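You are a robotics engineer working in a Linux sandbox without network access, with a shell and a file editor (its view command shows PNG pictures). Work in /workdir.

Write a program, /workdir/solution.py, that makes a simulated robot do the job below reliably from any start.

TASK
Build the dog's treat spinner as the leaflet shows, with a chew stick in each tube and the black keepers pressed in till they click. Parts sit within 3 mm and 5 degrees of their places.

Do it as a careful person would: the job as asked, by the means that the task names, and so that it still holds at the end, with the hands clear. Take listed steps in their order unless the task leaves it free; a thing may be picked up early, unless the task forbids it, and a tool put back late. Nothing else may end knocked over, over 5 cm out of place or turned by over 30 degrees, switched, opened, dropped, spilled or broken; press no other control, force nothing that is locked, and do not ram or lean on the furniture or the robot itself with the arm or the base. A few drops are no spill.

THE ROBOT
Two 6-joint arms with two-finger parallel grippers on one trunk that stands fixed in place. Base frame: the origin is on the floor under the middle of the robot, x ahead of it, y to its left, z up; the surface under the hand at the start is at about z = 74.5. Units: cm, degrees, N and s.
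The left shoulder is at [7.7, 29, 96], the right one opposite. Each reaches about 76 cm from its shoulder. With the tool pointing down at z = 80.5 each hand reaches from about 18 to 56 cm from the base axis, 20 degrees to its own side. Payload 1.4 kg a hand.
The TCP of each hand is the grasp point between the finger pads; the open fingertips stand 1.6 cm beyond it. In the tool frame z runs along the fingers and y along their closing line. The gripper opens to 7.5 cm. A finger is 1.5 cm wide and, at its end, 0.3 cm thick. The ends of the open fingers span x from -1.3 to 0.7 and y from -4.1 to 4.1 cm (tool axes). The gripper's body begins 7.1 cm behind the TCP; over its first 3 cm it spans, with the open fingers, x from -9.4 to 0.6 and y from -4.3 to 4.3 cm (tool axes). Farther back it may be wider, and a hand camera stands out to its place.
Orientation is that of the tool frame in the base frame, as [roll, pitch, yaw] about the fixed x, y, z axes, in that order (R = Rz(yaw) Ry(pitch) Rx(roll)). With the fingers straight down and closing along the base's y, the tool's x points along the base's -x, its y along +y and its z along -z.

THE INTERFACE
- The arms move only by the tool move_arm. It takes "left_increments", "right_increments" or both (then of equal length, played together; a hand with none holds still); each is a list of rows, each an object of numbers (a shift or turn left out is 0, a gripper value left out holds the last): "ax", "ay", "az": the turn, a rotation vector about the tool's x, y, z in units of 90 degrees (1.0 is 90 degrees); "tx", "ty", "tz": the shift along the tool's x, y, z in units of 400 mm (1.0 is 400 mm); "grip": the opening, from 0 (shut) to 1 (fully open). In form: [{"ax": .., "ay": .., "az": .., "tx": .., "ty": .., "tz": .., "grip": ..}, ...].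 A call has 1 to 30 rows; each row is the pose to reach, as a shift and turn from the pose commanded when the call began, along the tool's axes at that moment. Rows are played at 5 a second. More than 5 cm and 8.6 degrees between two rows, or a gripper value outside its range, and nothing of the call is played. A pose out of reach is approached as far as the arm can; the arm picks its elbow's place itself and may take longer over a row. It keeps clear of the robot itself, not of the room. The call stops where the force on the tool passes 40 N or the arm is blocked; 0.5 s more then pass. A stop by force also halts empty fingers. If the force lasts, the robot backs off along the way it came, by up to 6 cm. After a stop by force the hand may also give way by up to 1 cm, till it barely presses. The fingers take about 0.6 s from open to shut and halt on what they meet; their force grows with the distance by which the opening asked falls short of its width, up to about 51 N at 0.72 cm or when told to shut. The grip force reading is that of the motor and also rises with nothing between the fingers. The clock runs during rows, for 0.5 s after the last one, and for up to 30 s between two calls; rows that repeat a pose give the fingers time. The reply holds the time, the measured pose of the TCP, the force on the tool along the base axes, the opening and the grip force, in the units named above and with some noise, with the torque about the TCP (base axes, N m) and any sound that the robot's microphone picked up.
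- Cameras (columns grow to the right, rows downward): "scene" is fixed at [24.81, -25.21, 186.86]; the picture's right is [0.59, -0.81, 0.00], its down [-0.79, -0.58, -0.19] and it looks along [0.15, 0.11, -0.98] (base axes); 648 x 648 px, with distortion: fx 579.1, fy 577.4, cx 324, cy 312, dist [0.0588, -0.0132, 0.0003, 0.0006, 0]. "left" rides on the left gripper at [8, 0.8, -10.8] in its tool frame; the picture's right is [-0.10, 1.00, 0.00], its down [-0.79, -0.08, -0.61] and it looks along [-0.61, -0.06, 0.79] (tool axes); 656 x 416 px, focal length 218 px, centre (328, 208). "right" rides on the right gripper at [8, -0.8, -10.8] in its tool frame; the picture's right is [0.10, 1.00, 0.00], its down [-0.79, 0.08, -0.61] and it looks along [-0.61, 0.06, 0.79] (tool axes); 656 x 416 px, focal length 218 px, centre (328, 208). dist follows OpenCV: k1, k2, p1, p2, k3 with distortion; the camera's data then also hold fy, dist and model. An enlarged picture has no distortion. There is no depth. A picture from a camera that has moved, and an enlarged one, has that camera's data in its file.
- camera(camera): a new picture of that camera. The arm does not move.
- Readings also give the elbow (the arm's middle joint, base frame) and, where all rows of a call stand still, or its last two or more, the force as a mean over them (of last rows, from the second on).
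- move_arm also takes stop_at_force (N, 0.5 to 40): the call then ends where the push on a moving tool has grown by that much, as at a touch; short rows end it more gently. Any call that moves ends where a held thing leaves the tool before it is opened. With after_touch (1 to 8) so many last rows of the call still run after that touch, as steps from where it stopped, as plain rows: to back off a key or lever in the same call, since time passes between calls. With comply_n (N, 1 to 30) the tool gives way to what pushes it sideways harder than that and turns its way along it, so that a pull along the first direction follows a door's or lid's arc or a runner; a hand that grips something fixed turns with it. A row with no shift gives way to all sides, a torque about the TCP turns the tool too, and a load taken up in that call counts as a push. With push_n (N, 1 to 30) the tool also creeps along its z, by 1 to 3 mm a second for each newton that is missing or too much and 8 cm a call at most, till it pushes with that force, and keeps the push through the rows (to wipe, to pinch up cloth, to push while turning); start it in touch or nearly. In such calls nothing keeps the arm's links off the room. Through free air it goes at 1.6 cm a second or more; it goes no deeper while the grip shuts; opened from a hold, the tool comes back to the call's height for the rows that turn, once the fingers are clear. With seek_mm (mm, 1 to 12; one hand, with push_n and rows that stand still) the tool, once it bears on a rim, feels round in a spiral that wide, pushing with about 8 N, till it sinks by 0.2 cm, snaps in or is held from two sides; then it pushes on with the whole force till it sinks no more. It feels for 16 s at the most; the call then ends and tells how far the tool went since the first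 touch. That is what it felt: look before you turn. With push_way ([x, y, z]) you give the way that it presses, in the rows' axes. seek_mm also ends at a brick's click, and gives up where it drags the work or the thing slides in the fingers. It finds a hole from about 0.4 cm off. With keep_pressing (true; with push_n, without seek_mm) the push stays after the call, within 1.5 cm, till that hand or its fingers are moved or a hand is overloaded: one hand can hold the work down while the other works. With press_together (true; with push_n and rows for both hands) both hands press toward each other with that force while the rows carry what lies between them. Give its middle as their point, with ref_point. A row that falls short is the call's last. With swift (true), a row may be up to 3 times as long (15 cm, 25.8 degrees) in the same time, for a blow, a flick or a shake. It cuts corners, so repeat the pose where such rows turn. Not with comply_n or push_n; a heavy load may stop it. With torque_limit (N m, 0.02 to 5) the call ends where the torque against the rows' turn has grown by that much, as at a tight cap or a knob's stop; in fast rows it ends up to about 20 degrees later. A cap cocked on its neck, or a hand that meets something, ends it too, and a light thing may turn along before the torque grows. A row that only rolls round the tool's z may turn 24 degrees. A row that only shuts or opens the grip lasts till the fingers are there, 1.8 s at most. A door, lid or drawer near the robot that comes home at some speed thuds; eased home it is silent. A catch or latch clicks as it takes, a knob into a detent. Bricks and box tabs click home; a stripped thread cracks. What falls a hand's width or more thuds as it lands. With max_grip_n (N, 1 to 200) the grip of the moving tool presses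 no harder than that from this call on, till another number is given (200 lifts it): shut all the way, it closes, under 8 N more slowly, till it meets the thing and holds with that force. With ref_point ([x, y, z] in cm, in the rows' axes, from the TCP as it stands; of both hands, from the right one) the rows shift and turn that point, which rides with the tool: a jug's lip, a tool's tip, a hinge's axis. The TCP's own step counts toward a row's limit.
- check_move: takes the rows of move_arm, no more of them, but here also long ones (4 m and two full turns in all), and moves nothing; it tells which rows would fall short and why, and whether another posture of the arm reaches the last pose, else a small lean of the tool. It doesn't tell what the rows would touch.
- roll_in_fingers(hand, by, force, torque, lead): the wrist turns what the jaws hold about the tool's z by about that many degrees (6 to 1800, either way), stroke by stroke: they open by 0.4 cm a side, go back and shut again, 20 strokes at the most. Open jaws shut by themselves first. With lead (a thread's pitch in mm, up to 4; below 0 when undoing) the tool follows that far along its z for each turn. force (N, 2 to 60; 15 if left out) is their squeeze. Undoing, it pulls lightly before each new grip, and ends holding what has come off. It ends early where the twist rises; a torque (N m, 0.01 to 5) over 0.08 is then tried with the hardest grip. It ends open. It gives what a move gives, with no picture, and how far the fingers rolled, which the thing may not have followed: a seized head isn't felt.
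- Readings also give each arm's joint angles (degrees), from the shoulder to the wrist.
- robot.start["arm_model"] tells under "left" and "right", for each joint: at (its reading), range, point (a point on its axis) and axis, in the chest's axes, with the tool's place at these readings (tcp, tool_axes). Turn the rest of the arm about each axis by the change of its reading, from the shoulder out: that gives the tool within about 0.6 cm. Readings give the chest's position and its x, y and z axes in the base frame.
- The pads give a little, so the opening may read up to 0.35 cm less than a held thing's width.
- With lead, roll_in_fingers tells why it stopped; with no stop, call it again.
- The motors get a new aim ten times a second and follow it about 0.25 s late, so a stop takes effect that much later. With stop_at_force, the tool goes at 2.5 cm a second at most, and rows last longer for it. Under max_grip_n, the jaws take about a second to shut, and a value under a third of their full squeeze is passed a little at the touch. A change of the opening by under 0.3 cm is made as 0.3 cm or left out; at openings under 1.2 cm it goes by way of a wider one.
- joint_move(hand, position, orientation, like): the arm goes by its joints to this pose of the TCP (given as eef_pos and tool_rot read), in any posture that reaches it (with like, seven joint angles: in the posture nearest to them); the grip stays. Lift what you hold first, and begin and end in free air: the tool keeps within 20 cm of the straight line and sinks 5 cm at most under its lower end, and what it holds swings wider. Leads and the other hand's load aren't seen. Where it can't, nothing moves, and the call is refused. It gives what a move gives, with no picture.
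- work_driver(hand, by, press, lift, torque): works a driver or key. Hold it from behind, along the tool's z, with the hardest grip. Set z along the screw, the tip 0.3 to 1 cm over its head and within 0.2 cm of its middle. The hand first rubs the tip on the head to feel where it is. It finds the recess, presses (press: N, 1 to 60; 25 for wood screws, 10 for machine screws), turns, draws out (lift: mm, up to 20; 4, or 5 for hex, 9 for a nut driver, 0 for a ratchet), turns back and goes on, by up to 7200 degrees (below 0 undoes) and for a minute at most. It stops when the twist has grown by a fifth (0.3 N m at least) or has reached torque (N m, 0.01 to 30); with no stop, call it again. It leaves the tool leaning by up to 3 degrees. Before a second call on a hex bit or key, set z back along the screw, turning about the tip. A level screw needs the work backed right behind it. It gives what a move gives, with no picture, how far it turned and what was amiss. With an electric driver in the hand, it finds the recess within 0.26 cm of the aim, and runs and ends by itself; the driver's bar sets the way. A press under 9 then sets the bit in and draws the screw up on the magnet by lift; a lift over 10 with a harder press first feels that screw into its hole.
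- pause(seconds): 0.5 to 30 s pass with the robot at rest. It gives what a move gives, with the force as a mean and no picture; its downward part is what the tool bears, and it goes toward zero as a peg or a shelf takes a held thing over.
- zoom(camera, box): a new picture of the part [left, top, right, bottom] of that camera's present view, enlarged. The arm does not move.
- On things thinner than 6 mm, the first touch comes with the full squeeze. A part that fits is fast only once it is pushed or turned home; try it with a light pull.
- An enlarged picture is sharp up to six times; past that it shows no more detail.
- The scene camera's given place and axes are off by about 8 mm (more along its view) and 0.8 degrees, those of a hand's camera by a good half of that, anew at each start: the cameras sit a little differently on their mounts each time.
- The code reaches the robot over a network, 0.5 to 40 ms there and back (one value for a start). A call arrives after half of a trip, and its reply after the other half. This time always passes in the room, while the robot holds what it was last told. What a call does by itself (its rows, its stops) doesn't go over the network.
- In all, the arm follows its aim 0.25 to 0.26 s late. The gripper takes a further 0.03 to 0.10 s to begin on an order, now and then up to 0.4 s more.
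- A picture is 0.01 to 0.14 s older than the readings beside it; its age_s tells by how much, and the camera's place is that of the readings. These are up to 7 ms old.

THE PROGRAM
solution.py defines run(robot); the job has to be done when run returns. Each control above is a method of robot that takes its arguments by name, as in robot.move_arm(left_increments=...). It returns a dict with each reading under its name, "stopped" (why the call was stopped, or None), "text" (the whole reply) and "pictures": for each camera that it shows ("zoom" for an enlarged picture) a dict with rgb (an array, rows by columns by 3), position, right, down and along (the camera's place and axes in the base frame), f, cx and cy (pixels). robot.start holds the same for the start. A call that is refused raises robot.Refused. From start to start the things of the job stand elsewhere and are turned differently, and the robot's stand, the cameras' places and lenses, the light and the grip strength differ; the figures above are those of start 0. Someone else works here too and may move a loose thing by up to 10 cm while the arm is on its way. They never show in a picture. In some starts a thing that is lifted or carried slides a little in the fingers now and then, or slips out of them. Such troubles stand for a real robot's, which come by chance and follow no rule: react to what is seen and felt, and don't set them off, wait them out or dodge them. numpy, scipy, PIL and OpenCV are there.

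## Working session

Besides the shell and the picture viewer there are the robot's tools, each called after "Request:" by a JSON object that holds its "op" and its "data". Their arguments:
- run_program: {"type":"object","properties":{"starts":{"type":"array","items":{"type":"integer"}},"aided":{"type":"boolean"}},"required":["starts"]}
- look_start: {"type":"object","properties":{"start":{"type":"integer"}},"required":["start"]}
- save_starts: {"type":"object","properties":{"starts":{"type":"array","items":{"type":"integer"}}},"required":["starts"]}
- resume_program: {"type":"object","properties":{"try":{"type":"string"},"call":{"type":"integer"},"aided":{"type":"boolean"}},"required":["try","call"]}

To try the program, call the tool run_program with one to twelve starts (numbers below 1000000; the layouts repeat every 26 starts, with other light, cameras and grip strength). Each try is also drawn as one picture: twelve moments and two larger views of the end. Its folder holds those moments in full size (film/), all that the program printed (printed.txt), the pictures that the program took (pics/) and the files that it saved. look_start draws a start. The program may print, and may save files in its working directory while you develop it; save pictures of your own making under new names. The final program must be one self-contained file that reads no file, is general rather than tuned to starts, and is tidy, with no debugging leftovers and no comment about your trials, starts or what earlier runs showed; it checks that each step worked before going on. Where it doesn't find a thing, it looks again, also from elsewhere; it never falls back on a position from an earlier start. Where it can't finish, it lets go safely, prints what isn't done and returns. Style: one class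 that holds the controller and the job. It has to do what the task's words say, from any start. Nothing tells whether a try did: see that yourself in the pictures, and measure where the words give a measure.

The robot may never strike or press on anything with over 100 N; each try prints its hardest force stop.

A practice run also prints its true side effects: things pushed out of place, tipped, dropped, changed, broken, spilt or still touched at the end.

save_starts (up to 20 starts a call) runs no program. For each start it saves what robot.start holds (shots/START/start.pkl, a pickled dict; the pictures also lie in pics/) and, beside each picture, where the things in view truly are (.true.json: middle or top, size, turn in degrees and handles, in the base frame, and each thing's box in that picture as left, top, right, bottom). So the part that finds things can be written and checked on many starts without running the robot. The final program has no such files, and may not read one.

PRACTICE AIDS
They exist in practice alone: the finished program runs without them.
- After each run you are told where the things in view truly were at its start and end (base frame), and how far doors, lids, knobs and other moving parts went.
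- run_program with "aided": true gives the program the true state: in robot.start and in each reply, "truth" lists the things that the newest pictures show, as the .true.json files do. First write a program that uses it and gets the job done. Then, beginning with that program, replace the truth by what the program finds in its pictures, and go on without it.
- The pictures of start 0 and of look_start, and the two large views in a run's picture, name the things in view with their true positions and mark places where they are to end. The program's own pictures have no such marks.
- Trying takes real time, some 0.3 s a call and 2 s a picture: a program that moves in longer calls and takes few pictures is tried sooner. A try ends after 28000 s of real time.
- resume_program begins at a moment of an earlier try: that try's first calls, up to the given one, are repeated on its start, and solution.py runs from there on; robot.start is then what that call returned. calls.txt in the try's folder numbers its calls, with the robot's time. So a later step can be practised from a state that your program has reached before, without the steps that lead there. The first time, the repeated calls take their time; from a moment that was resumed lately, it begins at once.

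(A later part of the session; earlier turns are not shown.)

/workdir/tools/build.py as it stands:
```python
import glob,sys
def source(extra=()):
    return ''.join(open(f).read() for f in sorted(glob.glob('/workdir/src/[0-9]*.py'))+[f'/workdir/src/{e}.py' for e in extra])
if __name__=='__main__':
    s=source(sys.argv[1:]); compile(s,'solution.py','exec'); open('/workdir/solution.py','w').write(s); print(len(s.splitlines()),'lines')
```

```bash
cd /workdir && cat src/60_find.py src/70_plan.py
```

```text
    # ------------------------------------------------------------ finding parts

    def judge(self, part, views, cov, slack, search=True):
        """Fit a part to the views. Returns how well (0 to 1) its edges, its colour and the room for it then agree."""
        others = self.things(part)
        share = fit_pose(part, views, others, cov, slack, self.rng if search else None)
        return share * min(0.3 + 0.8 * colour_share(part, views, others), 1) * np.clip(1 - 1.5 * overlap(part, others), 0, 1)

    def best_alike(self, part, views, merit):
        """Try the poses that look much like the part's present one, and keep the best."""
        start = best = part.T
        for turn in look_alikes(part.kind):
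            part.T = start @ turn
            other = self.judge(part, views, spread(0.3, 8), 0.4, False)
            if other > merit:
                best, merit = part.T, other
        part.T = best
        return self.judge(part, views, spread(0.3, 5), 0.2, False)

    def missing(self):
        """Kinds and colours of the parts whose places are not known."""
        wanted = collections.Counter((kind, colour) for kind in KIT for colour in KIT[kind])
        return wanted - collections.Counter((part.kind, part.colour) for part in self.parts)

    def spot_parts(self, views, low, high):
        """Add the missing parts that the views show between the corners low and high (x, y)."""
        low, high = np.r_[np.subtract(low, 7), -1.6], np.r_[np.add(high, 7), 16]
        wanted = list(self.missing())
        layers = evidence(views, low, high, [colour for _, colour in wanted], self.things())
        for (kind, colour), layer in zip(wanted, layers[EDGE_BINS:]):
            doubtful = []
            for score, T in likely_poses(kind, layers[:EDGE_BINS], layer, low):
                part = Record(kind=kind, colour=colour, shape=SHAPES[kind], T=T, seat=None, done=False, failed=[], drags=0)
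                if overlap(part, self.parts) > 0.3:
                    continue
                part.views = nearest_views(views, T)
                part.merit = self.judge(part, part.views, spread(0.4, (9, 9, 5)), 0.5)
                if part.merit > 0.35:
                    part.merit = self.best_alike(part, part.views, part.merit)
                self.note(kind, colour, round(score, 2), T[:3, 3].round(1), round(part.merit, 2), part.T[:3, 3].round(2), part.T[2, :3].round(2))
                (self.parts if part.merit > 0.72 else doubtful).append(part)
                if len(doubtful) > 12 or not self.missing()[kind, colour]:
                    break
            for part in sorted(doubtful, key=lambda part: -part.merit)[:6]:
                if self.missing()[kind, colour] and part.merit > 0.3:
                    part.merit = self.judge(part, part.views, spread(0.2, 4), 0.3)
                    if part.merit > 0.5:
                        self.parts.append(part)

    def track(self, part, views):
        """Follow a part in new views. Returns whether it is still about where it was."""
        start = part.T
        for cov, slack, search in ((spread((0.2, 0.2, 0.1), (1, 1, 3)), 0.25, False), (spread(0.7, 10), 0.7, True)):
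            part.T = start
            merit = self.judge(part, views, cov, slack, search)
            self.note("track", part.kind, round(merit, 2), difference(part.T, start) * [1, 1, 1, 57, 57, 57])
            if merit > 0.55:
                return True
        part.T = start
        return False

    def lose(self, part):
        print(f"The {part.kind} is not where it was.")
        self.parts = [other for other in self.parts if other is not part]
        self.last_seen.append(part.T[:3, 3] * (1, 1, 0) + Z)
        if part.seat:
            part.seat.part = None

    def take_stock(self, views, low, high):
        """Find anew the loose parts between the corners low and high (x, y)."""
        for part in [part for part in self.parts if not part.seat and (part.T[:2, 3].clip(low, high) == part.T[:2, 3]).all()]:
            if not self.track(part, nearest_views(views, part.T)):
                self.lose(part)
        self.spot_parts(views, low, high)

    def search_around(self, middle):
        """Look from three sides at the place where a part was last seen."""
        views = [self.look_from(middle, offset, 15) for offset in ((-9, 0, 36), (4, 9, 36), (4, -9, 36))]
        self.take_stock(views, middle[:2] - 13, middle[:2] + 13)

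    def survey(self, x=-4.0):
        """Look at the whole length of the table, along a line at x."""
        views = []
        for k, y in enumerate(range(48, -49, -12)):
            views.append(self.look_from(np.array([x, y, 1]), (6 * (-1) ** k, 0, 38), 15))
            if abs(y) == 24:
                self.see_fingertips(self.arms[y < 0])
        self.take_stock(views, (x - 17, -60), (x + 22, 58))

    def note(self, *words):
        pass

    # ------------------------------------------------------------ planning

    def obstacles(self, ignored=None):
        """The table, the things on it, the leaflet, the robot's own plate and the room beyond the table's end."""
        blocks = [box(200, 200, (-2, TABLE_TOP))]
        blocks += [apply(thing.T, block) for thing in self.things(ignored) for block in thing.shape.blocks]
        blocks += [np.vstack([box((17.5, 45), 30, (-1, 0)), box((31, 45), 30, (29, 30))]),
                   apply(self.stand(), box((-10, 16.5), 43, (85, 89.5))), box((-90, 0), (64, 120), (0, 15))]
        return [column(block) for block in blocks]

    def hand_costs(self, arm, T, width, ways, obstacles, gap=FINGER_GAP, least_margin=3.0, least_room=0.0):
        """How awkward tool poses are (inf: impossible), judged by reach, also ways off them, and by room."""
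        cost = np.full(len(T), np.inf)
        k = np.flatnonzero(apply(T, [(8.6, 0, -12), (-9.4, 0, -5), (-4.4, 0, -16.6)])[..., 2].min(1) > TABLE_TOP)
        k = k[T[k, 2, 2] < 0.1]
        q, margin = self.joints_for(arm, T[k])
        for way in ways:
            keep = margin > least_margin
            k, q = k[keep], q[keep]
            margin = np.minimum(margin[keep], self.joints_for(arm, shift(way) @ T[k])[1] + 1.5)
        keep = margin > least_margin
        k, q, margin = k[keep], q[keep], margin[keep]
        for w in np.unique(width[k]):
            same = width[k] == w
            balls = hand_balls(round(float(w), 1), gap)
            links, radii = arm_balls(arm.name, q[same])
            room = np.minimum(clearance(apply(np.float32(T[k[same]]), balls[:, :3]), balls[:, 3], obstacles),
                              clearance(apply(self.stand(), links), radii, obstacles))
            tight = 0.7 * (np.exp(-room.clip(-1) / 0.25) - np.exp(-4)).sum(1)
            cost[k[same]] = np.where(room.min(1) > least_room, tight + 3 * np.exp(-margin[same] / 4), np.inf)
        return cost

    def place_costs(self, spot, holds, obstacles, arms=None, **limits):
        """Cost of having a part at a place, for each arm (rows) and each way to hold it (columns)."""
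        T = shift(spot.proud * Z) @ spot.T @ holds.T
        ways = [spot.way] + [spot.way * Z] * bool(spot.way[0])
        level = np.abs(T[:, 2, 1]) < 0.6
        cost = np.full((len(arms or self.arms), len(T)), np.inf)
        for row, arm in zip(cost, arms or self.arms):
            row[level] = self.hand_costs(arm, T[level], holds.width[level], ways, obstacles, **limits)
        sight = apply(inverse(T @ self.arms[0].mount), [np.r_[spot.T[:2, 3], BASE_TOP]])[:, 0]
        out_of_view = np.interp(np.arctan2(-sight[:, 1], sight[:, 2]) / DEG, (30, 45), (0, 5))
        return cost + spot.cost + bool(spot.entry) * out_of_view

    def stations(self, part, obstacles):
        """Free places where a part can wait for another grasp: the racks' holes and level ground."""
        reach = {"post": 4.5, "keeper": 2.2, "tube": 2.4, "stick": 4.0}[part.kind]
        grid = np.array([(x, y, z) for z, half_x, half_y in ((0, 15.5, 39), (BASE_TOP, 6.5, 11.5))
                         for x in np.arange(-half_x + 1, min(half_x, 10), 1.0) for y in np.arange(-half_y, half_y, 1.0)])
        low, beside_holes = grid[:, 2] == 0, np.abs(grid[:, 0]) - 1.4
        grid[~low] = apply(self.base.T, grid[~low])
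        room = clearance(grid[:, None] + 0.3 * Z, 0, [o for o in obstacles if o.high[2] > BASE_TOP + 0.1], 9.0).min(1)
        room[low] = clearance(grid[low, None], 0, obstacles[2:], 9.0).min(1)
        if part.kind != "post":
            room[~low] = np.minimum(room[~low], beside_holes[~low])
        from_robot = apply(inverse(self.stand()), grid)
        merit = np.minimum(room, reach + 3) - 0.1 * np.abs(from_robot[:, 0] - 40) - 0.02 * np.abs(from_robot[:, 1])
        merit[room < 2.6] = -np.inf
        rests = {"post": [(rot(0, 90 * DEG), 0.9, 0)], "keeper": [(rot(0, 90 * DEG), 0.9, 0)],
                 "tube": [(np.eye(3), 4.75, 0), (rot(1, 90 * DEG), 1.9, 1)], "stick": [(rot(1, 90 * DEG), 1.0, 3)]}
        found = []
        for _ in range(10):
            k = np.argmax(merit)
            if merit[k] == -np.inf:
                break
            merit[np.linalg.norm((grid - grid[k]) * (1, 1, 3), axis=1) < 9] = -np.inf
            for R, height, cost in rests[part.kind]:
                yaws = np.arange(0, 180, 45) if R[2, 2] > 0.5 else np.arange(0, 360, 30 if R[2, 1] > 0.5 else 45)
                T = pose(rot(2, yaws * DEG) @ R, grid[k] + height * Z)
                around = [o for o in obstacles if o.high[2] > grid[k, 2] + 0.1]
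                free = clearance(apply(T, part.shape.skin * 1.0) * (1, 1, 0), 0, around).min(1) > 0.6
                found += [place(one, cost, proud=0.08) for one in T[free]]
        holes, height, depth = {"post": (POST_RACK, 4.6, 1.6), "keeper": (KEEPER_RACK, 0.2, 1.0),
                                "tube": ([], 0, 0), "stick": (CUPS, 4.8, 2.0)}[part.kind]
        others = obstacles[len(self.board.shape.blocks) + 1:]
        for hole in holes:
            T = shift(hole + height * Z)
            if clearance(apply(T[None], part.shape.skin), 0, others).min() > 0.4:
                found.append(place(T, 1.0, depth, 0.3, (0, 0, depth + 1.8)))
        return found

    def plan(self, part, seat, thorough=True):
        """The cheapest chain of grasps that brings a part to its seat.

        Returns the first arm and grasp, the chain's cost, and all places with what it costs to go on from them.
        """
        obstacles, holds, step = self.obstacles(part), grasps(part.kind), 4.0
        here = self.place_costs(place(part.T, way=(0, 0, 3.5)), holds, obstacles) + holds.cost + step
        for arm, T in part.failed:
            alike = np.abs(part.T @ holds.T - T)[:, :3] * (3, 3, 3, 1)
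            here[int(arm is self.arms[1])] += 4 * np.exp(-alike.max((1, 2)))
        if not np.isfinite(here).any():
            return None
        mirror = cKDTree(holds.T.reshape(-1, 16)).query((HALF_TURN @ holds.T).reshape(-1, 16))[1]

        def costs(spot):
            cost = self.place_costs(spot, holds, obstacles)
            return np.float32(self.either_way(part.kind, cost, mirror))

        places, onward = [seat], costs(seat)
        values = np.zeros(1)
        if thorough and (here + onward).min() > 2 * step + 1:
            waits = self.stations(part, obstacles)
            table, direct = np.array([costs(spot) for spot in waits]).reshape(len(waits), *onward.shape), onward
            own = np.array([spot.cost for spot in waits])
            for _ in range(3):
                values = (table + onward + holds.cost).min((1, 2), initial=np.inf) + step - own
                onward = np.minimum(direct, (table + values[:, None, None]).min(0, initial=np.inf))
            places, values = places + waits, np.r_[0, values]
        total = here + onward
        row, k = np.unravel_index(np.argmin(total), total.shape)
        if not np.isfinite(total[row, k]):
            return None
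        return Record(part=part, seat=seat, arm=self.arms[row], grasp=holds.T[k], width=holds.width[k],
                      cost=total[row, k], places=places, values=values)

    @staticmethod
    def either_way(kind, cost, mirror):
        """Costs of a place when the part may arrive in any of the turns that look alike."""
        if kind == "stick":
            lines = len(grasp_lines(kind))
            return np.tile(np.minimum(cost, cost[:, mirror]).reshape(len(cost), lines, -1).min(1), lines)
        return np.minimum(cost, cost[:, mirror])

    def choose_place(self, arm):
        """The best of the plan's places for the part as it now sits in the hand, and its turn there."""
        part, plan, obstacles = arm.held, arm.plan, self.obstacles(arm.held)
        turns = pose(rot(2, np.arange(0, 360, 7.5 if part.kind == "stick" else 180) * DEG))
        holds = Record(T=turns @ inverse(arm.hold), width=np.full(len(turns), plan.width))
        best, least = (None, None), 30
        for k in np.argsort(plan.values):
            if plan.values[k] >= least:
                break
            spot = plan.places[k]
            cost = self.place_costs(spot, holds, obstacles, [arm], least_margin=1.0, least_room=-0.25)[0]
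            if cost.min() + plan.values[k] < least:
                best, least = (spot, turns[np.argmin(cost)]), cost.min() + plan.values[k]
        return best

    def plan_drag(self, part):
        """An arm, its tool's orientation and a shift with which to draw a part to where it can be grasped, or None."""
        obstacles, holds = self.obstacles(part), grasps(part.kind)
        skin = apply(part.T, part.shape.skin) + 0.25 * Z
        ways = np.vstack([rot(2, np.arange(0, 360, 22.5) * DEG) @ X * length for length in (3.5, 7)])
        rooms = np.array([clearance(skin + share * ways[:, None], 0, obstacles).min(1) for share in np.linspace(0, 1, 6)])
        ends = part.T[:3, 3] + ways
        possible = (rooms.min(0) > min(rooms[0, 0], 0) - 0.15) & (ends[:, 0] > min(part.T[0, 3] - 0.1, TABLE_FRONT + 3))
        merits = [0.3 * np.linalg.norm(way) - 3 * room + min(20, np.min(
            self.place_costs(place(shift(way) @ part.T), holds, obstacles) + holds.cost))
            for way, room in zip(ways[possible], rooms[1:].mean(0)[possible])]
        turns = np.array(list(itertools.product(range(0, 360, 20), range(0, 51, 10), range(0, 360, 20)))) * DEG
        R = rot(2, turns[:, 0]) @ rot(1, turns[:, 1]) @ rot(2, turns[:, 2]) @ POINT_DOWN
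        T, everything = pose(R, top_of(part) + 0.9 * Z - R @ FINGERTIP), self.obstacles()
        for way in np.roll(ways[possible][np.argsort(merits)], -part.drags, 0):
            cost = np.array([self.hand_costs(arm, T, np.zeros(len(T)), [3 * Z], everything, 0) + 3 * turns[:, 1]
                             + self.hand_costs(arm, shift(way) @ T, np.zeros(len(T)), [3 * Z], obstacles, 0) for arm in self.arms])
            row, k = np.unravel_index(np.argmin(cost), cost.shape)
            if np.isfinite(cost[row, k]):
                return self.arms[row], R[k], way
        return None
```

```bash
cd /workdir && cat src/80_act.py src/90_job.py src/dev.py
```

```text
    # ------------------------------------------------------------ handling parts

    def around(self, part, T=None, margin=1.5):
        return apply(part.T if T is None else T, box(*(np.abs(part.shape.corners).max(0) + margin)))

    def see_hold(self, arm, *focuses):
        """Look at how the held part sits in the fingers. Returns whether it could be made out."""
        part = arm.held
        view = self.look(arm, self.around(part), *focuses)
        T, best, least = self.tool(arm), None, 0.4
        for shifts, turns, rng in (((0.15, 0.05, 0.15), (1, 3, 1), None), ((0.8, 0.1, 0.8), (3, 15, 3), self.rng)):
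            part.T = T @ arm.hold
            share = fit_pose(part, [view], self.things(), spread(shifts, turns, T[:3, :3]), 2 * shifts[0], rng)
            self.note("hold", np.array(view.fit), round(share, 2), difference(inverse(T) @ part.T, arm.hold) * [1, 1, 1, 57, 57, 57])
            if share > least:
                best, least = inverse(T) @ part.T, share
            if share > 0.65:
                break
        if best is not None:
            arm.hold = best
        part.T = T @ arm.hold
        return best is not None

    def roomy_opening(self, T, width, part):
        """How far the fingers may open around a part at the tool pose T."""
        obstacles = self.obstacles(part)
        for gap in (1.0, 0.7, 0.45):
            balls = hand_balls(round(float(width), 1), gap + 0.15)
            if clearance(apply(T[None], balls[:, :3]), balls[:, 3], obstacles).min() > 0:
                return width + 2 * gap
        return width + 2 * FINGER_GAP

    def pick(self, plan):
        """Grasp the plan's part and lift it, if it is still where it was and comes to sit well in the fingers."""
        arm, part, planned = plan.arm, plan.part, plan.part.T @ plan.grasp
        above = shift(3.5 * unit(Z - planned[2, 1] * planned[:3, 1]))
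        part.failed.append((arm, planned))
        self.travel(arm, self.joints_for(arm, above @ planned)[0], min(plan.width + 2, FULL_OPENING))
        if not self.track(part, [self.look(arm, self.around(part))]):
            return self.lose(part)
        T = part.T @ plan.grasp
        if np.dot(apart(T, planned), (1, 5)) > 1.2:
            return
        self.slide(arm, above @ T, opening=self.roomy_opening(T, plan.width, part))
        self.slide(arm, T, stop_at_force=25)
        self.grip(arm, 0, max_grip_n=self.GRIP_FORCE[part.kind])
        if abs(arm.opening + 0.15 - plan.width) < 0.45:
            arm.held, arm.hold, arm.plan, arm.origin = part, inverse(plan.grasp), plan, T
            self.slide(arm, above @ T)
            if self.see_hold(arm):
                part.failed.pop()
                return
            self.slide(arm, T, in_touch=True)
        self.let_go(arm, part, max(plan.width, arm.opening))

    def let_go(self, arm, part, width):
        """Open the fingers and lift them off a part. Returns a view of it from there."""
        arm.held, T = None, self.tool(arm)
        self.grip(arm, self.roomy_opening(T, width, part))
        self.rise(arm, 3.5)
        view = self.look(arm, self.around(part))
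        if not part.seat and not self.track(part, [view]):
            self.lose(part)
        return view

    def put(self, arm):
        """Bring the held part to the best of its plan's places, or else back, and let go there."""
        part, plan = arm.held, arm.plan
        spot, turn = self.choose_place(arm)
        if spot is None:
            part.failed.append((arm, arm.origin))
            self.travel(arm, self.joints_for(arm, shift(3.5 * Z) @ arm.origin)[0])
            self.slide(arm, shift(0.2 * Z) @ arm.origin, 0.5, in_touch=True)
            return self.let_go(arm, part, plan.width)
        self.note("put", spot.seat, spot.T[:3, 3], spot.T[:3, 2], "tool z", (spot.T @ turn @ inverse(arm.hold))[:3, 2])

        def tool_at(offset):
            return shift(offset) @ spot.T @ turn @ inverse(arm.hold)

        self.travel(arm, self.joints_for(arm, tool_at(spot.way))[0])
        self.see_hold(arm)
        if self.joints_for(arm, tool_at([spot.way * Z, spot.proud * Z]))[1].min() < -1:
            return
        if spot.way[0]:
            self.slide(arm, tool_at(spot.way * Z))
        clicks = self.clicks
        if not self.insert(arm, spot, tool_at):
            spot.cost += 3
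            return self.slide(arm, tool_at(spot.way * Z), 0.5)
        if spot.seat:
            part.on_base = spot.on_base @ turn
            if part.kind != "keeper" or self.clicks > clicks or self.press(arm, arm.hold[:3, 3]):
                part.seat, spot.part = spot, part
            else:
                part.failed.append((arm, self.tool(arm)))
        self.let_go(arm, part, plan.width)

    def insert(self, arm, spot, tool_at):
        """Lower the held part into a place, trying beside the aim if it lands on a rim. Returns whether it is in."""
        part, ready = arm.held, (max(spot.entry, spot.proud) + 0.5) * Z
        mouth = [spot.T[:3, 3] + (FOOT[part.kind] + spot.entry + 0.8) * Z + box(2.2, 1.5, 1.5)] * bool(spot.entry)
        # The camera judges distance less well than direction, so most tries lie along its line of sight.
        along = unit((spot.T - self.camera(arm))[:3, 3] * (1, 1, 0))
        for a, b in ((0, 0), (-1, 0), (1, 0), (0, 0), (0, 1), (0, -1), (-1.8, 0), (1.8, 0), (-1, 1), (1, -1), (-1, -1), (1, 1)):
            aside = 0.2 * (a * along + b * np.cross(Z, along)) * (1, part.kind != "keeper", 0)
            self.slide(arm, tool_at(aside + ready), 0.5)
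            self.see_hold(arm, *mouth)
            self.slide(arm, tool_at(aside + ready - 0.2 * Z))
            if self.sink(arm, spot, lambda offset: tool_at(aside + offset)):
                if not spot.entry:
                    return True
                self.see_hold(arm, *mouth)
                miss = difference(part.T, tool_at(spot.proud * Z) @ arm.hold)
                self.note("in", miss * [1, 1, 1, 57, 57, 57])
                if (np.abs(miss) < SNUG[part.kind]).all():
                    return True
            self.rise(arm, spot.entry + 1.2 - (part.T - spot.T)[2, 3])
        return False

    def sink(self, arm, spot, tool_at):
        """Go down step by step, wiggling where something resists. Returns whether the part got all the way down."""
        foot = apply(arm.hold, [FOOT[arm.held.kind] * Z * bool(spot.entry)])[0]
        wiggle = rot(2, np.arange(12) * 60 * DEG) @ X * np.r_[[0.25] * 11, 0][:, None]

        def reach(offsets, newtons):
            self.bear(arm, tool_at(offsets), foot, -newtons * Z)
            self.note("sink", np.reshape(offsets, (-1, 3))[-1, 2].round(2), newtons, apply(self.tool(arm) - tool_at(0 * Z), [foot])[0], arm.force)
            return apply(self.tool(arm) - tool_at(0 * Z), [foot])[0, 2]

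        first, last = max(spot.entry - 0.45, spot.proud), spot.proud - 0.15 * (not spot.proud)
        for aim in np.linspace(first, last, min(int((first - last) / 0.45) + 2, 7) if spot.entry else 1):
            height = reach(aim * Z, 0)
            if height > max(aim, spot.proud + 0.1) + 0.33:
                reach(wiggle + height * Z, 4)
                height = reach(aim * Z, 0)
                if height > max(aim, spot.proud + 0.1) + 0.3:
                    break
        if height > aim + 0.15:
            self.unsettle(0.1)
            reach((height - 0.05) * Z, 0)
        return height < spot.proud + 0.45

    def press(self, arm, point):
        """Bear down ever harder on a point (in the tool's frame), as long as it holds. Returns whether something clicked."""
        clicks, start, moved = self.clicks, self.tool(arm), -0.2 * Z
        try:
            for newtons in (0, 2, *range(5, 39, 3)):
                self.bear(arm, shift(moved * Z) @ start, point, -newtons * Z)
                moved = apply(self.tool(arm) - start, [point])[0]
                self.note("press", newtons, moved, arm.force, self.clicks)
                if self.clicks > clicks or np.linalg.norm(arm.force) > 33 or np.linalg.norm(moved) > 0.6 + 0.06 * newtons:
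                    break
        except InterruptedError as trouble:
            print("The press has ended:", trouble)
        self.bear(arm, start, point, 0 * Z)
        self.unsettle(0.1)
        return self.clicks > clicks

    def drag(self, part):
        """Draw a part that no grasp can reach to a better place, with the shut fingertips on its top."""
        choice = self.plan_drag(part)
        part.drags += 1
        if choice is None:
            return
        arm, R, way = choice
        self.note("DRAG", part.kind, arm.name, part.T[:3, 3], way, R[:, 2])
        tip = FINGERTIP - np.clip(5 * R[2, 0], -0.55, 0.55) * X

        def tool_at(offset):
            return pose(R, top_of(part) + offset - R @ tip)

        self.travel(arm, self.joints_for(arm, tool_at(4 * Z))[0], 5)
        if not self.track(part, [self.look(arm, self.around(part))]):
            return self.lose(part)
        self.grip(arm, 0)
        self.slide(arm, tool_at(-0.3 * Z), 0.5, in_touch=True)
        self.bear(arm, tool_at(np.linspace(0 * way, way, 5)), tip, 1.5 * unit(way) - 3.5 * Z)
        self.rise(arm, 4)
        part.T, part.failed = shift(way) @ part.T, []
        self.search_around(part.T[:3, 3])

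    # ------------------------------------------------------------ the job

    def inspect(self, part):
        """Look at a built part from the front. Returns whether it sits in its place."""
        views = [self.look_from(part.seat.T[:3, 3], (-15, 0, 17), 7)]
        ok = self.track(part, views)
        self.note("INSPECT", part.kind, ok, np.array(views[0].fit), apply(inverse(part.seat.T), [part.T[:3, 3]]), part.T[:3, 2] * 57)
        return ok

    def next_plan(self, kind):
        """A plan for the next seat of a kind, working towards the side where such parts lie."""
        order = 1 if kind in ("tube", "stick") else -1
        for seat, colour in list(zip(self.seats[kind], KIT[kind]))[::order]:
            loose = [part for part in self.parts if (part.kind, part.colour) == (kind, colour) and not part.seat]
            plans = [] if seat.part else [plan for part in loose if (plan := self.plan(part, seat))]
            if plans:
                return min(plans, key=lambda plan: plan.cost)
        return None

    def step(self):
        """Do the next thing that the job needs. Returns False once there is nothing left to do."""
        holder = next((arm for arm in self.arms if arm.held), None)
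        unchecked = next((part for part in self.parts if part.seat and not part.done), None)
        kind = next((kind for kind in KIT if not all(seat.part for seat in self.seats[kind])), None)
        if holder:
            self.put(holder)
        elif unchecked:
            unchecked.done = self.inspect(unchecked)
            if not unchecked.done:
                self.lose(unchecked)
        elif self.missing() and self.last_seen:
            self.search_around(self.last_seen.pop())
        elif self.missing():
            self.surveys += 1
            if self.surveys > 2:
                return False
            self.survey()
        elif kind:
            self.last_seen.clear()
            plan = self.next_plan(kind)
            if not plan:
                part = min((part for part in self.parts if part.kind == kind and not part.seat), key=lambda part: part.drags)
                if part.drags > 3:
                    return False
                self.drag(part)
                return True
            T = plan.part.T @ plan.grasp
            self.note('PLAN', kind, plan.arm.name, round(plan.cost, 1), plan.width, plan.part.T[:3, 3], 'z', T[:3, 2], 'x', T[:3, 0], apply(plan.grasp, [PAD_POINT]))
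            self.pick(plan)
        else:
            return False
        return True

    def recover(self):
        for arm in self.arms:
            if arm.held:
                self.read(self.robot.pause(seconds=1))
                if arm.opening < EMPTY_OPENING:
                    self.lose(arm.held)
                    arm.held = None

    def build(self):
        self.surveys = 0
        for arm in self.arms:
            self.drive(arm, self.rows_between(arm, [arm.q, REST[arm.name]]))
        self.find_board(0)
        for _ in range(150):
            try:
                if not self.step():
                    break
            except InterruptedError as trouble:
                print("Interrupted:", trouble)
                self.note("TROUBLE", trouble)
                self.recover()
        for arm in self.arms:
            self.rest(arm)
import pickle, time, traceback, builtins
np.set_printoptions(precision=2, suppress=True, linewidth=200, legacy='1.25')
OUT = open('log.txt', 'w', buffering=1); VIEWS = open('views.pkl', 'wb')
def print(*w): builtins.print('PRINT', *w, file=OUT)
_mt = make_tile
def make_tile(picture, view):
    t = _mt(picture, view); t.picture = picture; return t
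class Spy:
    def __init__(s, robot, b=None): s.r = robot; s.start = robot.start; s.Refused = robot.Refused; s.n = 0; s.truth = None
    def __getattr__(s, name):
        def f(**k):
            s.n += 1; r = getattr(s.r, name)(**k)
            if name == 'zoom': r['pictures']['zoom']['call'] = s.n
            if 'truth' in r and r['truth']: s.truth = r['truth']
            return r
        return f
class Dev(SpinnerBuilder):
    def note(self, *w): builtins.print(self.robot.n, *w, file=OUT)
    def extra(self):
        r = self.reply; return [l for l in r['text'].splitlines() if not l.startswith(('left', 'right', 'time', 'chest', 'stops so'))]
    def drive(self, arm, joints, opening=None, in_touch=False, **o):
        super().drive(arm, joints, opening, in_touch, **o)
        if len(joints): self.note('  drive', arm.name[0], len(joints), 't%.0f' % self.reply['time'], self.tool(arm)[:3, 3], 'err', difference(arm.reading, arm_frames(arm.name, np.array(joints[-1]))[-1]) * [1, 1, 1, 57, 57, 57], 'F', arm.force)
    def send(self, arm, rows, **o):
        try: super().send(arm, rows, **o)
        finally:
            if self.extra(): self.note('EXTRA', *self.extra())
    def recover(self):
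        self.troubles = getattr(self, 'troubles', 0) + 1
        if self.troubles > 6: raise SystemExit
        super().recover()
    def grip(self, arm, opening, **o):
        super().grip(arm, opening, **o); self.note('  grip', opening, arm.opening, self.reply[arm.name + '_grasp_force'], 'F', arm.force)
    def look(self, arm, *f):
        before = self.state.copy(), self.cov.copy()
        v = super().look(arm, *f)
        pickle.dump(dict(n=self.robot.n, arm=arm.name, q=arm.q, opening=arm.opening, before=before, state=self.state, T=v.T, blinds=v.blinds, mat=v.mat, fit=v.fit, truth=self.robot.truth,
                         pics=[{k: x for k, x in t.picture.items() if k != 'rgb'} for t in v.tiles], hold=arm.hold if arm.held else None,
                         parts=[(p.kind, p.colour, p.T, p.seat.on_base if p.seat else None, p is arm.held) for p in self.parts]), VIEWS); VIEWS.flush()
        return v
def run(robot):
    b = Dev(Spy(robot))
    try: b.build()
    except BaseException: b.note('CRASH', traceback.format_exc())
    b.note('END cpu', time.process_time())
```

```bash
cd /workdir && cat src/30_vision.py src/35_spot.py; cat tools/rep.py; python3 tools/build.py dev
```

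```text
# ---------------------------------------------------------------- pictures

EDGE_BINS = 12


def camera_pose(picture):
    R = Rotation.from_matrix(np.array([picture["right"], picture["down"], picture["along"]]).T)
    return pose(R.as_matrix(), picture["position"])


def make_tile(picture, view):
    """Edges of one enlarged picture: as a list to search, and as distance maps for each direction."""
    rgb = cv2.GaussianBlur(picture["rgb"].astype(np.float32), (0, 0), 0.9)
    tile = Record(view=view, f=picture["f"], centre=np.array([picture["cx"], picture["cy"]]) - 0.5, rgb=rgb,
                  free=np.ones(rgb.shape[:2], np.uint8), maps=None)
    for piece in view.blinds:
        piece = piece[piece[:, 2] > 1]
        if len(piece) > 2:
            outline = cv2.convexHull(np.int32(piece[:, :2] / piece[:, 2:] * tile.f + tile.centre))
            cv2.fillConvexPoly(tile.free, outline, 0)
            cv2.polylines(tile.free, [outline], True, 0, int(3 + tile.f * 0.02))
    tile.free[[0, 1, -2, -1]] = tile.free[:, [0, 1, -2, -1]] = 0
    tone = cv2.transform(np.sqrt(rgb + 4), np.float32([[0.33, 0.34, 0.33], [0.7, 0, -0.7], [-0.4, 0.8, -0.4]]))
    gx, gy = cv2.Scharr(tone, -1, 1, 0, scale=1 / 32), cv2.Scharr(tone, -1, 0, 1, scale=1 / 32)
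    xx, yy, xy = (cv2.transform(g, np.ones((1, 3), np.float32)) for g in (gx * gx, gy * gy, gx * gy))
    power, angle = cv2.cartToPolar(xx - yy, 2 * xy)
    power, angle = np.sqrt(power), angle / 2
    dx, dy = cv2.polarToCart(power * 1000, angle)
    floor = max(60, 2500 * np.median(power[::4, ::4]))
    v, u = np.nonzero(cv2.Canny(np.int16(dx), np.int16(dy), floor, 1.7 * floor, L2gradient=True) & tile.free)
    tile.pixels, tile.angles = np.c_[u, v], angle[v, u]
    step = np.c_[np.cos(tile.angles), np.sin(tile.angles)]
    step = np.rint(step / np.abs(step).max(1, keepdims=True, initial=1e-6)).astype(int)
    before, here, after = (power[v + k * step[:, 1], u + k * step[:, 0]] for k in (-1, 0, 1))
    peak = np.clip((after - before) / np.maximum(4 * here - 2 * (after + before), 1e-6), -0.5, 0.5)
    tile.edges = tile.pixels + peak[:, None] * step
    tile.tree = cKDTree(np.vstack([edge_keys(tile.edges, tile.angles), np.full(4, 1e5)]))
    return tile


def make_view(T, picture, blinds=()):
    """What a camera sees from the pose T, past the blinds (convex pieces in its own frame)."""
    view = Record(T=T, blinds=blinds)
    view.tiles = [make_tile(picture, view)]
    return view


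def edge_keys(uv, angle):
    return np.c_[uv, 5 * np.cos(2 * angle), 5 * np.sin(2 * angle)]


def distance_maps(tile):
    """For each direction, the distance in pixels to the nearest edge that runs about that way."""
    if tile.maps is None:
        tile.maps = np.empty((EDGE_BINS,) + tile.free.shape, np.float32)
        for k in range(EDGE_BINS):
            u, v = tile.pixels[np.cos(2 * (tile.angles - k * np.pi / EDGE_BINS)) > np.cos(32 * DEG)].T
            blank = np.ones(tile.free.shape, np.uint8)
            blank[v, u] = 0
            tile.maps[k] = cv2.distanceTransform(blank, cv2.DIST_L2, 3)
    return tile.maps


def project(tile, points, ways=None):
    """Pixels of points given in the camera's frame and, with ways, the angles of their edges' normals."""
    xy = points[..., :2] / np.maximum(points[..., 2:], 0.01)
    uv = xy * tile.f + tile.centre
    if ways is None:
        return uv
    along = ways[..., :2] - xy * ways[..., 2:]
    return uv, np.arctan2(along[..., 0], -along[..., 1])


def pixel_index(tile, uv):
    rows, columns = tile.free.shape
    return (np.clip(uv[..., 1] + 0.5, 0, rows - 1).astype(np.int32),
            np.clip(uv[..., 0] + 0.5, 0, columns - 1).astype(np.int32))


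def hidden(points, eye, things):
    """Which points are out of the eye's sight behind any of the things."""
    blocked = np.zeros(len(points), bool)
    for thing in things:
        back = inverse(thing.T)
        local = apply(back, points)
        rays = apply(back, [eye]) - local
        reach = np.linalg.norm(rays, axis=1)
        rays /= reach[:, None]
        for solid in thing.shape.solids:
            offset = solid.centre - local
            ahead = np.maximum((offset * rays).sum(1), 0)
            k = np.flatnonzero(~blocked & ((offset ** 2).sum(1) - ahead ** 2 < solid.radius ** 2))
            if len(k):
                slope = rays[k] @ solid.planes[:, :3].T + 1e-12
                cut = -(local[k] @ solid.planes[:, :3].T + solid.planes[:, 3] + 0.02) / slope
                enter = np.where(slope < 0, cut, 0).max(1).clip(0)
                blocked[k] = enter < np.minimum(np.where(slope > 0, cut, np.inf).min(1), reach[k])
    return blocked


def visible_edges(thing, eye):
    """Points and directions of a thing's edges that face the eye, and which of them form its outline."""
    shape = thing.shape
    sight = unit(apply(inverse(thing.T), [eye]) - shape.points)
    a, b = ((face * sight).sum(1) for face in shape.faces)
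    keep = (a * b < 0) | (shape.crease & (np.minimum(a, b) > 0.1))
    return apply(thing.T, shape.points[keep]), shape.ways[keep] @ thing.T[:3, :3].T, (a * b < 0)[keep]


def sightings(thing, views, screens):
    """For each tile, the edge points of a thing that it should show past the screening things."""
    found, screens = [], [thing] + [other for other in screens if other is not thing]
    for view in views:
        points, ways, outline = visible_edges(thing, view.T[:3, 3])
        local = apply(inverse(view.T), points)
        shown = np.array([tile.free[pixel_index(tile, project(tile, local))] > 0 for tile in view.tiles])
        k = np.flatnonzero(shown.any(0))
        shown[:, k[hidden(points[k], view.T[:3, 3], screens)]] = False
        shown[0] &= ~shown[1:].any(0)
        found += [Record(tile=tile, points=points[s], ways=ways[s], outline=outline[s], blur=thing.shape.blur)
                  for tile, s in zip(view.tiles, shown) if s.sum() > 5]
    return found


def edge_match(seen, motions, slack, most=60):
    """For each motion, how near the moved edge points come to edges; slack (cm) is what counts as near."""
    total, count = np.zeros(len(motions)), 0
    for s in seen:
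        stride = len(s.points) // most + 1
        M = (inverse(s.tile.view.T) @ motions).astype(np.float32)
        local = apply(M, np.float32(s.points[::stride]))
        uv, angle = project(s.tile, local, np.float32(s.ways[::stride]) @ np.swapaxes(M[:, :3, :3], 1, 2))
        index = pixel_index(s.tile, uv)
        away = distance_maps(s.tile)[(np.rint(angle * (EDGE_BINS / np.pi)).astype(int) % EDGE_BINS,) + index]
        near = np.maximum(1 - away / (2 + slack * s.tile.f / np.maximum(local[..., 2], 1)), 0)
        total = total + np.where(s.tile.free[index], near, 0.3).mean(1) * len(s.points)
        count += len(s.points)
    return total / max(count, 1)


def search_motion(seen, pivot, cov, slack, rng, tries=400, rounds=6, most=60):
    """The motion within cov that best lays the points on edges, by a narrowing random search."""
    mean, scatter, stiffness = np.zeros(6), cov, np.linalg.inv(cov)
    for width in np.geomspace(slack, slack / 4, rounds):
        v = np.vstack([mean, rng.multivariate_normal(mean, scatter, tries, method="cholesky")])
        merit = edge_match(seen, twist(v, pivot), width, most) - 0.003 * ((v @ stiffness) * v).sum(1)
        best = v[np.argsort(-merit)[:tries // 16]]
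        mean = best[0]
        scatter = 0.5 * (best - mean).T @ (best - mean) / len(best) + 0.08 * scatter
    return mean


def nearest_edges(tile, uv, angle, limit):
    """How many pixels, along its normal, each edge point lies from a like edge (at most limit)."""
    k = tile.tree.query(edge_keys(uv, angle), distance_upper_bound=limit.max() + 2)[1].clip(max=len(tile.edges))
    offset = tile.tree.data[k, :2] - uv
    return np.clip(offset[:, 0] * np.cos(angle) + offset[:, 1] * np.sin(angle), -limit, limit)


def refine_motion(seen, pivot, cov, v, slack):
    """Least-squares fit of the motion v. Returns it and its covariance."""
    stiffness = np.linalg.inv(cov)
    for width in (slack, slack, slack / 2, slack / 2, slack / 4, slack / 8, 0, 0):
        normal, pull, motion = stiffness.copy(), -stiffness @ v, twist(v, pivot)
        for s in seen:
            tile, R = s.tile, s.tile.view.T[:3, :3]
            points = apply(motion, s.points)
            local = (points - tile.view.T[:3, 3]) @ R
            uv, angle = project(tile, local, s.ways @ motion[:3, :3].T @ R)
            scale = tile.f / np.maximum(local[:, 2], 5)
            limit = 1.5 + (width + s.blur) * scale
            miss = nearest_edges(tile, uv, angle, limit)
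            across = np.c_[np.cos(angle), np.sin(angle)]
            slope = np.c_[across, -(across * (uv - tile.centre)).sum(1) / tile.f] @ R.T * scale[:, None]
            J = np.c_[slope, np.cross(points - pivot - v[:3], slope)]
            weight = (1 - (miss / limit) ** 2) ** 2 / (1.2 ** 2 + (3 * s.blur * scale) ** 2)
            normal += (J.T * weight) @ J
            pull += J.T @ (weight * miss)
        v = v + np.linalg.solve(normal, pull)
    return v, np.linalg.inv(normal)


def edge_share(seen):
    """The share of edge points that lie on edges, beyond what clutter explains. Creases may well not show."""
    found, wanted = 0.0, 8.0
    for s in seen:
        local = apply(inverse(s.tile.view.T), s.points)
        uv, angle = project(s.tile, local, s.ways @ s.tile.view.T[:3, :3])
        limit = 1.1 + s.blur * s.tile.f / np.maximum(local[:, 2], 5)
        aside = np.c_[np.cos(angle), np.sin(angle)] * (2 + 2 * limit[:, None])
        before, hit, after = (np.abs(nearest_edges(s.tile, uv + k * aside, angle, limit)) < limit for k in (-1, 0, 1))
        chance = 0.35 * (before.sum() + after.sum())
        found += hit.sum() - chance
        wanted += np.where(hit | s.outline, 1, 0.35).sum() - chance
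    return max(found, 0) / max(wanted, 8)


def fit_pose(thing, views, screens, cov, slack, rng=None, tries=300):
    """Move a thing, within cov, to where the views show it (with rng: by a search). Returns its edge share there."""
    start, pivot, v = thing.T, thing.T[:3, 3], np.zeros(6)
    for searching in [True] * bool(rng) + [False, False]:
        seen, back = sightings(thing, views, screens), inverse(twist(v, pivot))
        for s in seen:
            s.points, s.ways = apply(back, s.points), s.ways @ back[:3, :3].T
        if searching:
            v = search_motion(seen, pivot, cov, slack, rng, tries)
        else:
            v = refine_motion(seen, pivot, cov, v, slack)[0]
        thing.T, slack = twist(v, pivot) @ start, slack / 2
    return edge_share(sightings(thing, views, screens))


# ---------------------------------------------------------------- spotting parts

# Ranges of warmth, greenness and brightness: logarithms of colours, taken against the board's mat.
COLOURS = {"wood": ((0.42, 0.04, -0.9), (1.2, 0.24, 2)), "black": ((0.1, -0.06, -4), (0.75, 0.08, 0.15)),
           "brown": ((1.1, -0.14, -2), (2.3, 0.11, 0.1)), "red": ((0.5, -2, -2), (3, -0.16, 2)),
           "yellow": ((0.8, 0.3, -2), (4, 2, 2)), "blue": ((-3, -0.3, -2), (-0.3, 0.3, 2))}
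KIT = {"post": ["wood"] * 4, "tube": ["red", "yellow", "blue"], "keeper": ["black"] * 4, "stick": ["brown"] * 3}
CELL = np.array([0.4, 0.4, 0.8])


def has_colour(rgb, mat, colour):
    tone = np.log((rgb + 8) / (mat + 8)) @ np.array([[1, 0, -1], [-0.5, 1, -0.5], [1 / 3] * 3]).T
    return ((tone > COLOURS[colour][0]) & (tone < COLOURS[colour][1])).all(-1)


def colours_at(points, view, screens):
    """The colours of those points that the view's wide picture shows."""
    tile = view.tiles[0]
    index = pixel_index(tile, project(tile, apply(inverse(view.T), points)))
    return tile.rgb[index][(tile.free[index] > 0) & ~hidden(points, view.T[:3, 3], screens)]


def colour_share(part, views, screens):
    """How much of a part shows its colour."""
    points, others = apply(part.T, part.shape.core), [thing for thing in screens if thing is not part]
    hits = np.concatenate([has_colour(colours_at(points, view, others), view.mat, part.colour) for view in views])
    return hits.sum() / max(len(hits), 1)


def nearest_views(views, T):
    return sorted(views, key=lambda view: np.linalg.norm(view.T[:3, 3] - T[:3, 3]))[:4]


def resting_turns(kind):
    """Orientations in which a loose part may be found."""
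    def spun(step, end, *tilts):
        return [rot(2, yaw * DEG) @ rot(1, b * DEG) @ rot(0, a * DEG) for a, b in tilts for yaw in np.arange(0, end, step)]

    upright = spun(15, 180, (0, 0), (180, 0))
    if kind == "post":
        return upright + spun(7.5, 360, (66, 0), (78, 0), (90, 0), (102, 0), (114, 0), (0, 90))
    if kind == "keeper":
        return upright + spun(15, 360, (65, 0), (90, 0), (115, 0), (90, 25), (90, -25), (0, 30), (0, 90))
    lying = spun(7.5, 360, (0, 78), (0, 90), (0, 102))
    return upright + lying if kind == "tube" else upright[:1] + lying


def look_alikes(kind):
    """Turns of a part that leave its bulk where it is."""
    if kind == "post":
        return [twist(np.r_[0, 0, z, 0, np.pi, 0], np.zeros(3)) for z in (0, 1.6)] + [shift(1.6 * Z), shift(-1.6 * Z), *pose(rot(2, np.array([-50, -25, 25, 50]) * DEG))]
    if kind == "keeper":
        return [twist(np.r_[0, 0, 0, a * DEG, 0, 0], 0.5 * Z) for a in range(45, 360, 45)]
    spins = [pose(rot(2, a * DEG) @ rot(1, b * DEG)) for a in range(0, 180, 20) for b in (0, 180)]
    return spins[1:] if kind == "tube" else []


def evidence(views, low, high, colours, known):
    """A grid of cells over a region, holding what the views show there: level edges by direction, then colours."""
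    cells = np.float32(np.stack(np.meshgrid(*map(np.arange, low, high, CELL), indexing="ij"), -1))
    points = cells.reshape(-1, 3)
    ways = rot(2, np.arange(EDGE_BINS) * np.pi / EDGE_BINS) @ X
    total, count = np.zeros((len(points), EDGE_BINS + len(colours)), np.float32), np.full(len(points), 0.3, np.float32)
    for view in views:
        local = apply(np.float32(inverse(view.T)), points)
        steep = np.flatnonzero(local @ view.T[2, :3] < -0.75 * np.linalg.norm(local, axis=1))
        for tile in view.tiles:
            v, u = pixel_index(tile, project(tile, local[steep]))
            shown = tile.free[v, u] > 0
            if not shown.any():
                continue
            k, weight = steep[shown], 0.3 if tile is view.tiles[0] else 1.0
            rows, columns = np.mgrid[1:tile.free.shape[0]:2, 1:tile.free.shape[1]:2][..., None]
            rays = np.stack(np.broadcast_arrays(columns - tile.centre[0], rows - tile.centre[1], tile.f), -1)
            angle = project(tile, np.float32(rays), np.float32(ways @ view.T[:3, :3]))[1]
            away = distance_maps(tile)[np.rint(angle * (EDGE_BINS / np.pi)).astype(int) % EDGE_BINS, rows, columns]
            near = np.maximum(1 - away * np.median(local[k, 2]) / (0.6 * tile.f), 0)
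            layers = np.dstack([near] + [has_colour(tile.rgb[1::2, 1::2], view.mat, colour) for colour in colours])
            total[k] += np.float32(weight * layers)[v[shown] // 2, u[shown] // 2]
            count[k] += weight
    total /= count[:, None]
    for thing in known:
        for block in thing.shape.blocks:
            solid = convex(apply(thing.T, block))
            k = np.flatnonzero(((points > solid.corners.min(0)) & (points < solid.corners.max(0))).all(1))
            total[k[outside(solid, points[k]) < -0.15], EDGE_BINS:] = -1
    return np.ascontiguousarray(np.int16(200 * total).reshape(cells.shape[:3] + (-1,)).transpose(3, 2, 0, 1))


def likely_poses(kind, edges, colour, low):
    """Poses at which a part's outline from above and its colour match the evidence, the best first."""
    turns, rim = resting_turns(kind), 17
    _, levels, nx, ny = edges.shape
    best, choice = np.zeros((2, nx - 2 * rim, ny - 2 * rim)), np.zeros((2, nx - 2 * rim, ny - 2 * rim, 2), int)
    for n, R in enumerate(turns):
        part = Record(shape=SHAPES[kind], T=pose(R))
        points, ways, _ = visible_edges(part, 100 * Z)
        keep = (np.abs(ways[:, 2]) < 0.7) & ~hidden(points, 100 * Z, [part])
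        keep &= points[:, 2] > points[:, 2].max() - 6.5
        bins = np.rint(np.arctan2(ways[keep, 1], ways[keep, 0]) * EDGE_BINS / np.pi).astype(int) % EDGE_BINS
        core, heights = apply(part.T, part.shape.core), apply(part.T, part.shape.corners)[:, 2] / CELL[2]
        samples = [(edges[bins[k]], points[keep][k]) for k in np.linspace(0, len(bins) - 1, 42).astype(int)]
        samples += [(colour, core[k]) for k in np.linspace(0, len(core) - 1, 18).astype(int)]
        first = int(np.ceil(-heights.min()))
        last = min(first + 7, levels - int(np.ceil(heights.max())))
        score = np.zeros((last - first,) + best.shape[1:], np.int16)
        for layer, point in samples:
            i, j, k = np.rint(point / CELL).astype(int)
            score += layer[first + k:last + k, rim + i:nx - rim + i, rim + j:ny - rim + j]
        top, upright = score.max(0) / (200 * len(samples)), int(abs(R[2, 2]) > 0.8)
        better = top > best[upright]
        best[upright, better] = top[better]
        choice[upright, better] = np.c_[np.full(better.sum(), n), first + score[:, better].argmax(0)]
    while best.max() > 0.3:
        at = upright, i, j = np.unravel_index(best.argmax(), best.shape)
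        n, k = choice[at]
        yield best[at], pose(turns[n], low + CELL * (i + rim, j + rim, k))
        best[upright, max(i - 4, 0):i + 5, max(j - 4, 0):j + 5] = 0


def overlap(part, others):
    """How deep (cm) a part's core lies in the table or in other things."""
    core = apply(part.T, part.shape.core)
    depth = TABLE_TOP + 0.3 - core[:, 2].mean()
    for other in others:
        local = apply(inverse(other.T), core)
        for hollow in other.shape.hollows:
            local = local[outside(hollow, local) > 0.1]
        depth = max([depth] + [-outside(solid, local).min(initial=1) for solid in other.shape.solids])
    return depth


import sys,re,glob
for pat in sys.argv[1:]:
  for d in sorted(glob.glob(f'/workdir/runs/{pat}*'),key=lambda s:int(s.split('start')[1])):
    L=open(d+'/log.txt').read().splitlines(); out=[]; snap=[]; ins=0
    for i,l in enumerate(L):
        w=l.split()
        if len(w)<2: continue
        if w[1]=='PLAN': out.append(f'{w[0]}{w[2][0]}{w[3][0].upper()}'); ins=0
        if w[1]=='DRAG': out.append(w[0]+'DRAG')
        if w[1]=='put': out[-1]+='>'+('S' if w[2]=='True' else 'w'); ins=0
        if w[1]=='sink' and not L[i-2].split()[1]=='sink':
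            ins+=1
            if ins>1: out[-1]+='*'
        if w[1]=='press' and 'snap' in L[i-2]: out[-1]+=f'({w[2]}N)'
        if w[1]=='INSPECT' and w[3]!='True': out.append('BAD')
        if w[1]=='track' and float(w[3])>0.55 and float(w[3])<0.65: out.append(f'[{w[0]}trk{w[3]}]')
        if w[0]=='PRINT': out.append('{'+re.sub(r'stopped in row \d+ |; the comm.*|The | is not where it was|\(the read.*','',l[6:])[:70]+'}')
        if w[1]=='CRASH': out.append('CRASH '+' | '.join(x.strip() for x in L[-5:-2]))
        if w[1]=='END': out.append(f'END{w[0]} cpu{float(w[3]):.0f}')
    print(d.split('/')[-1]+':',*out)
1703 lines
```

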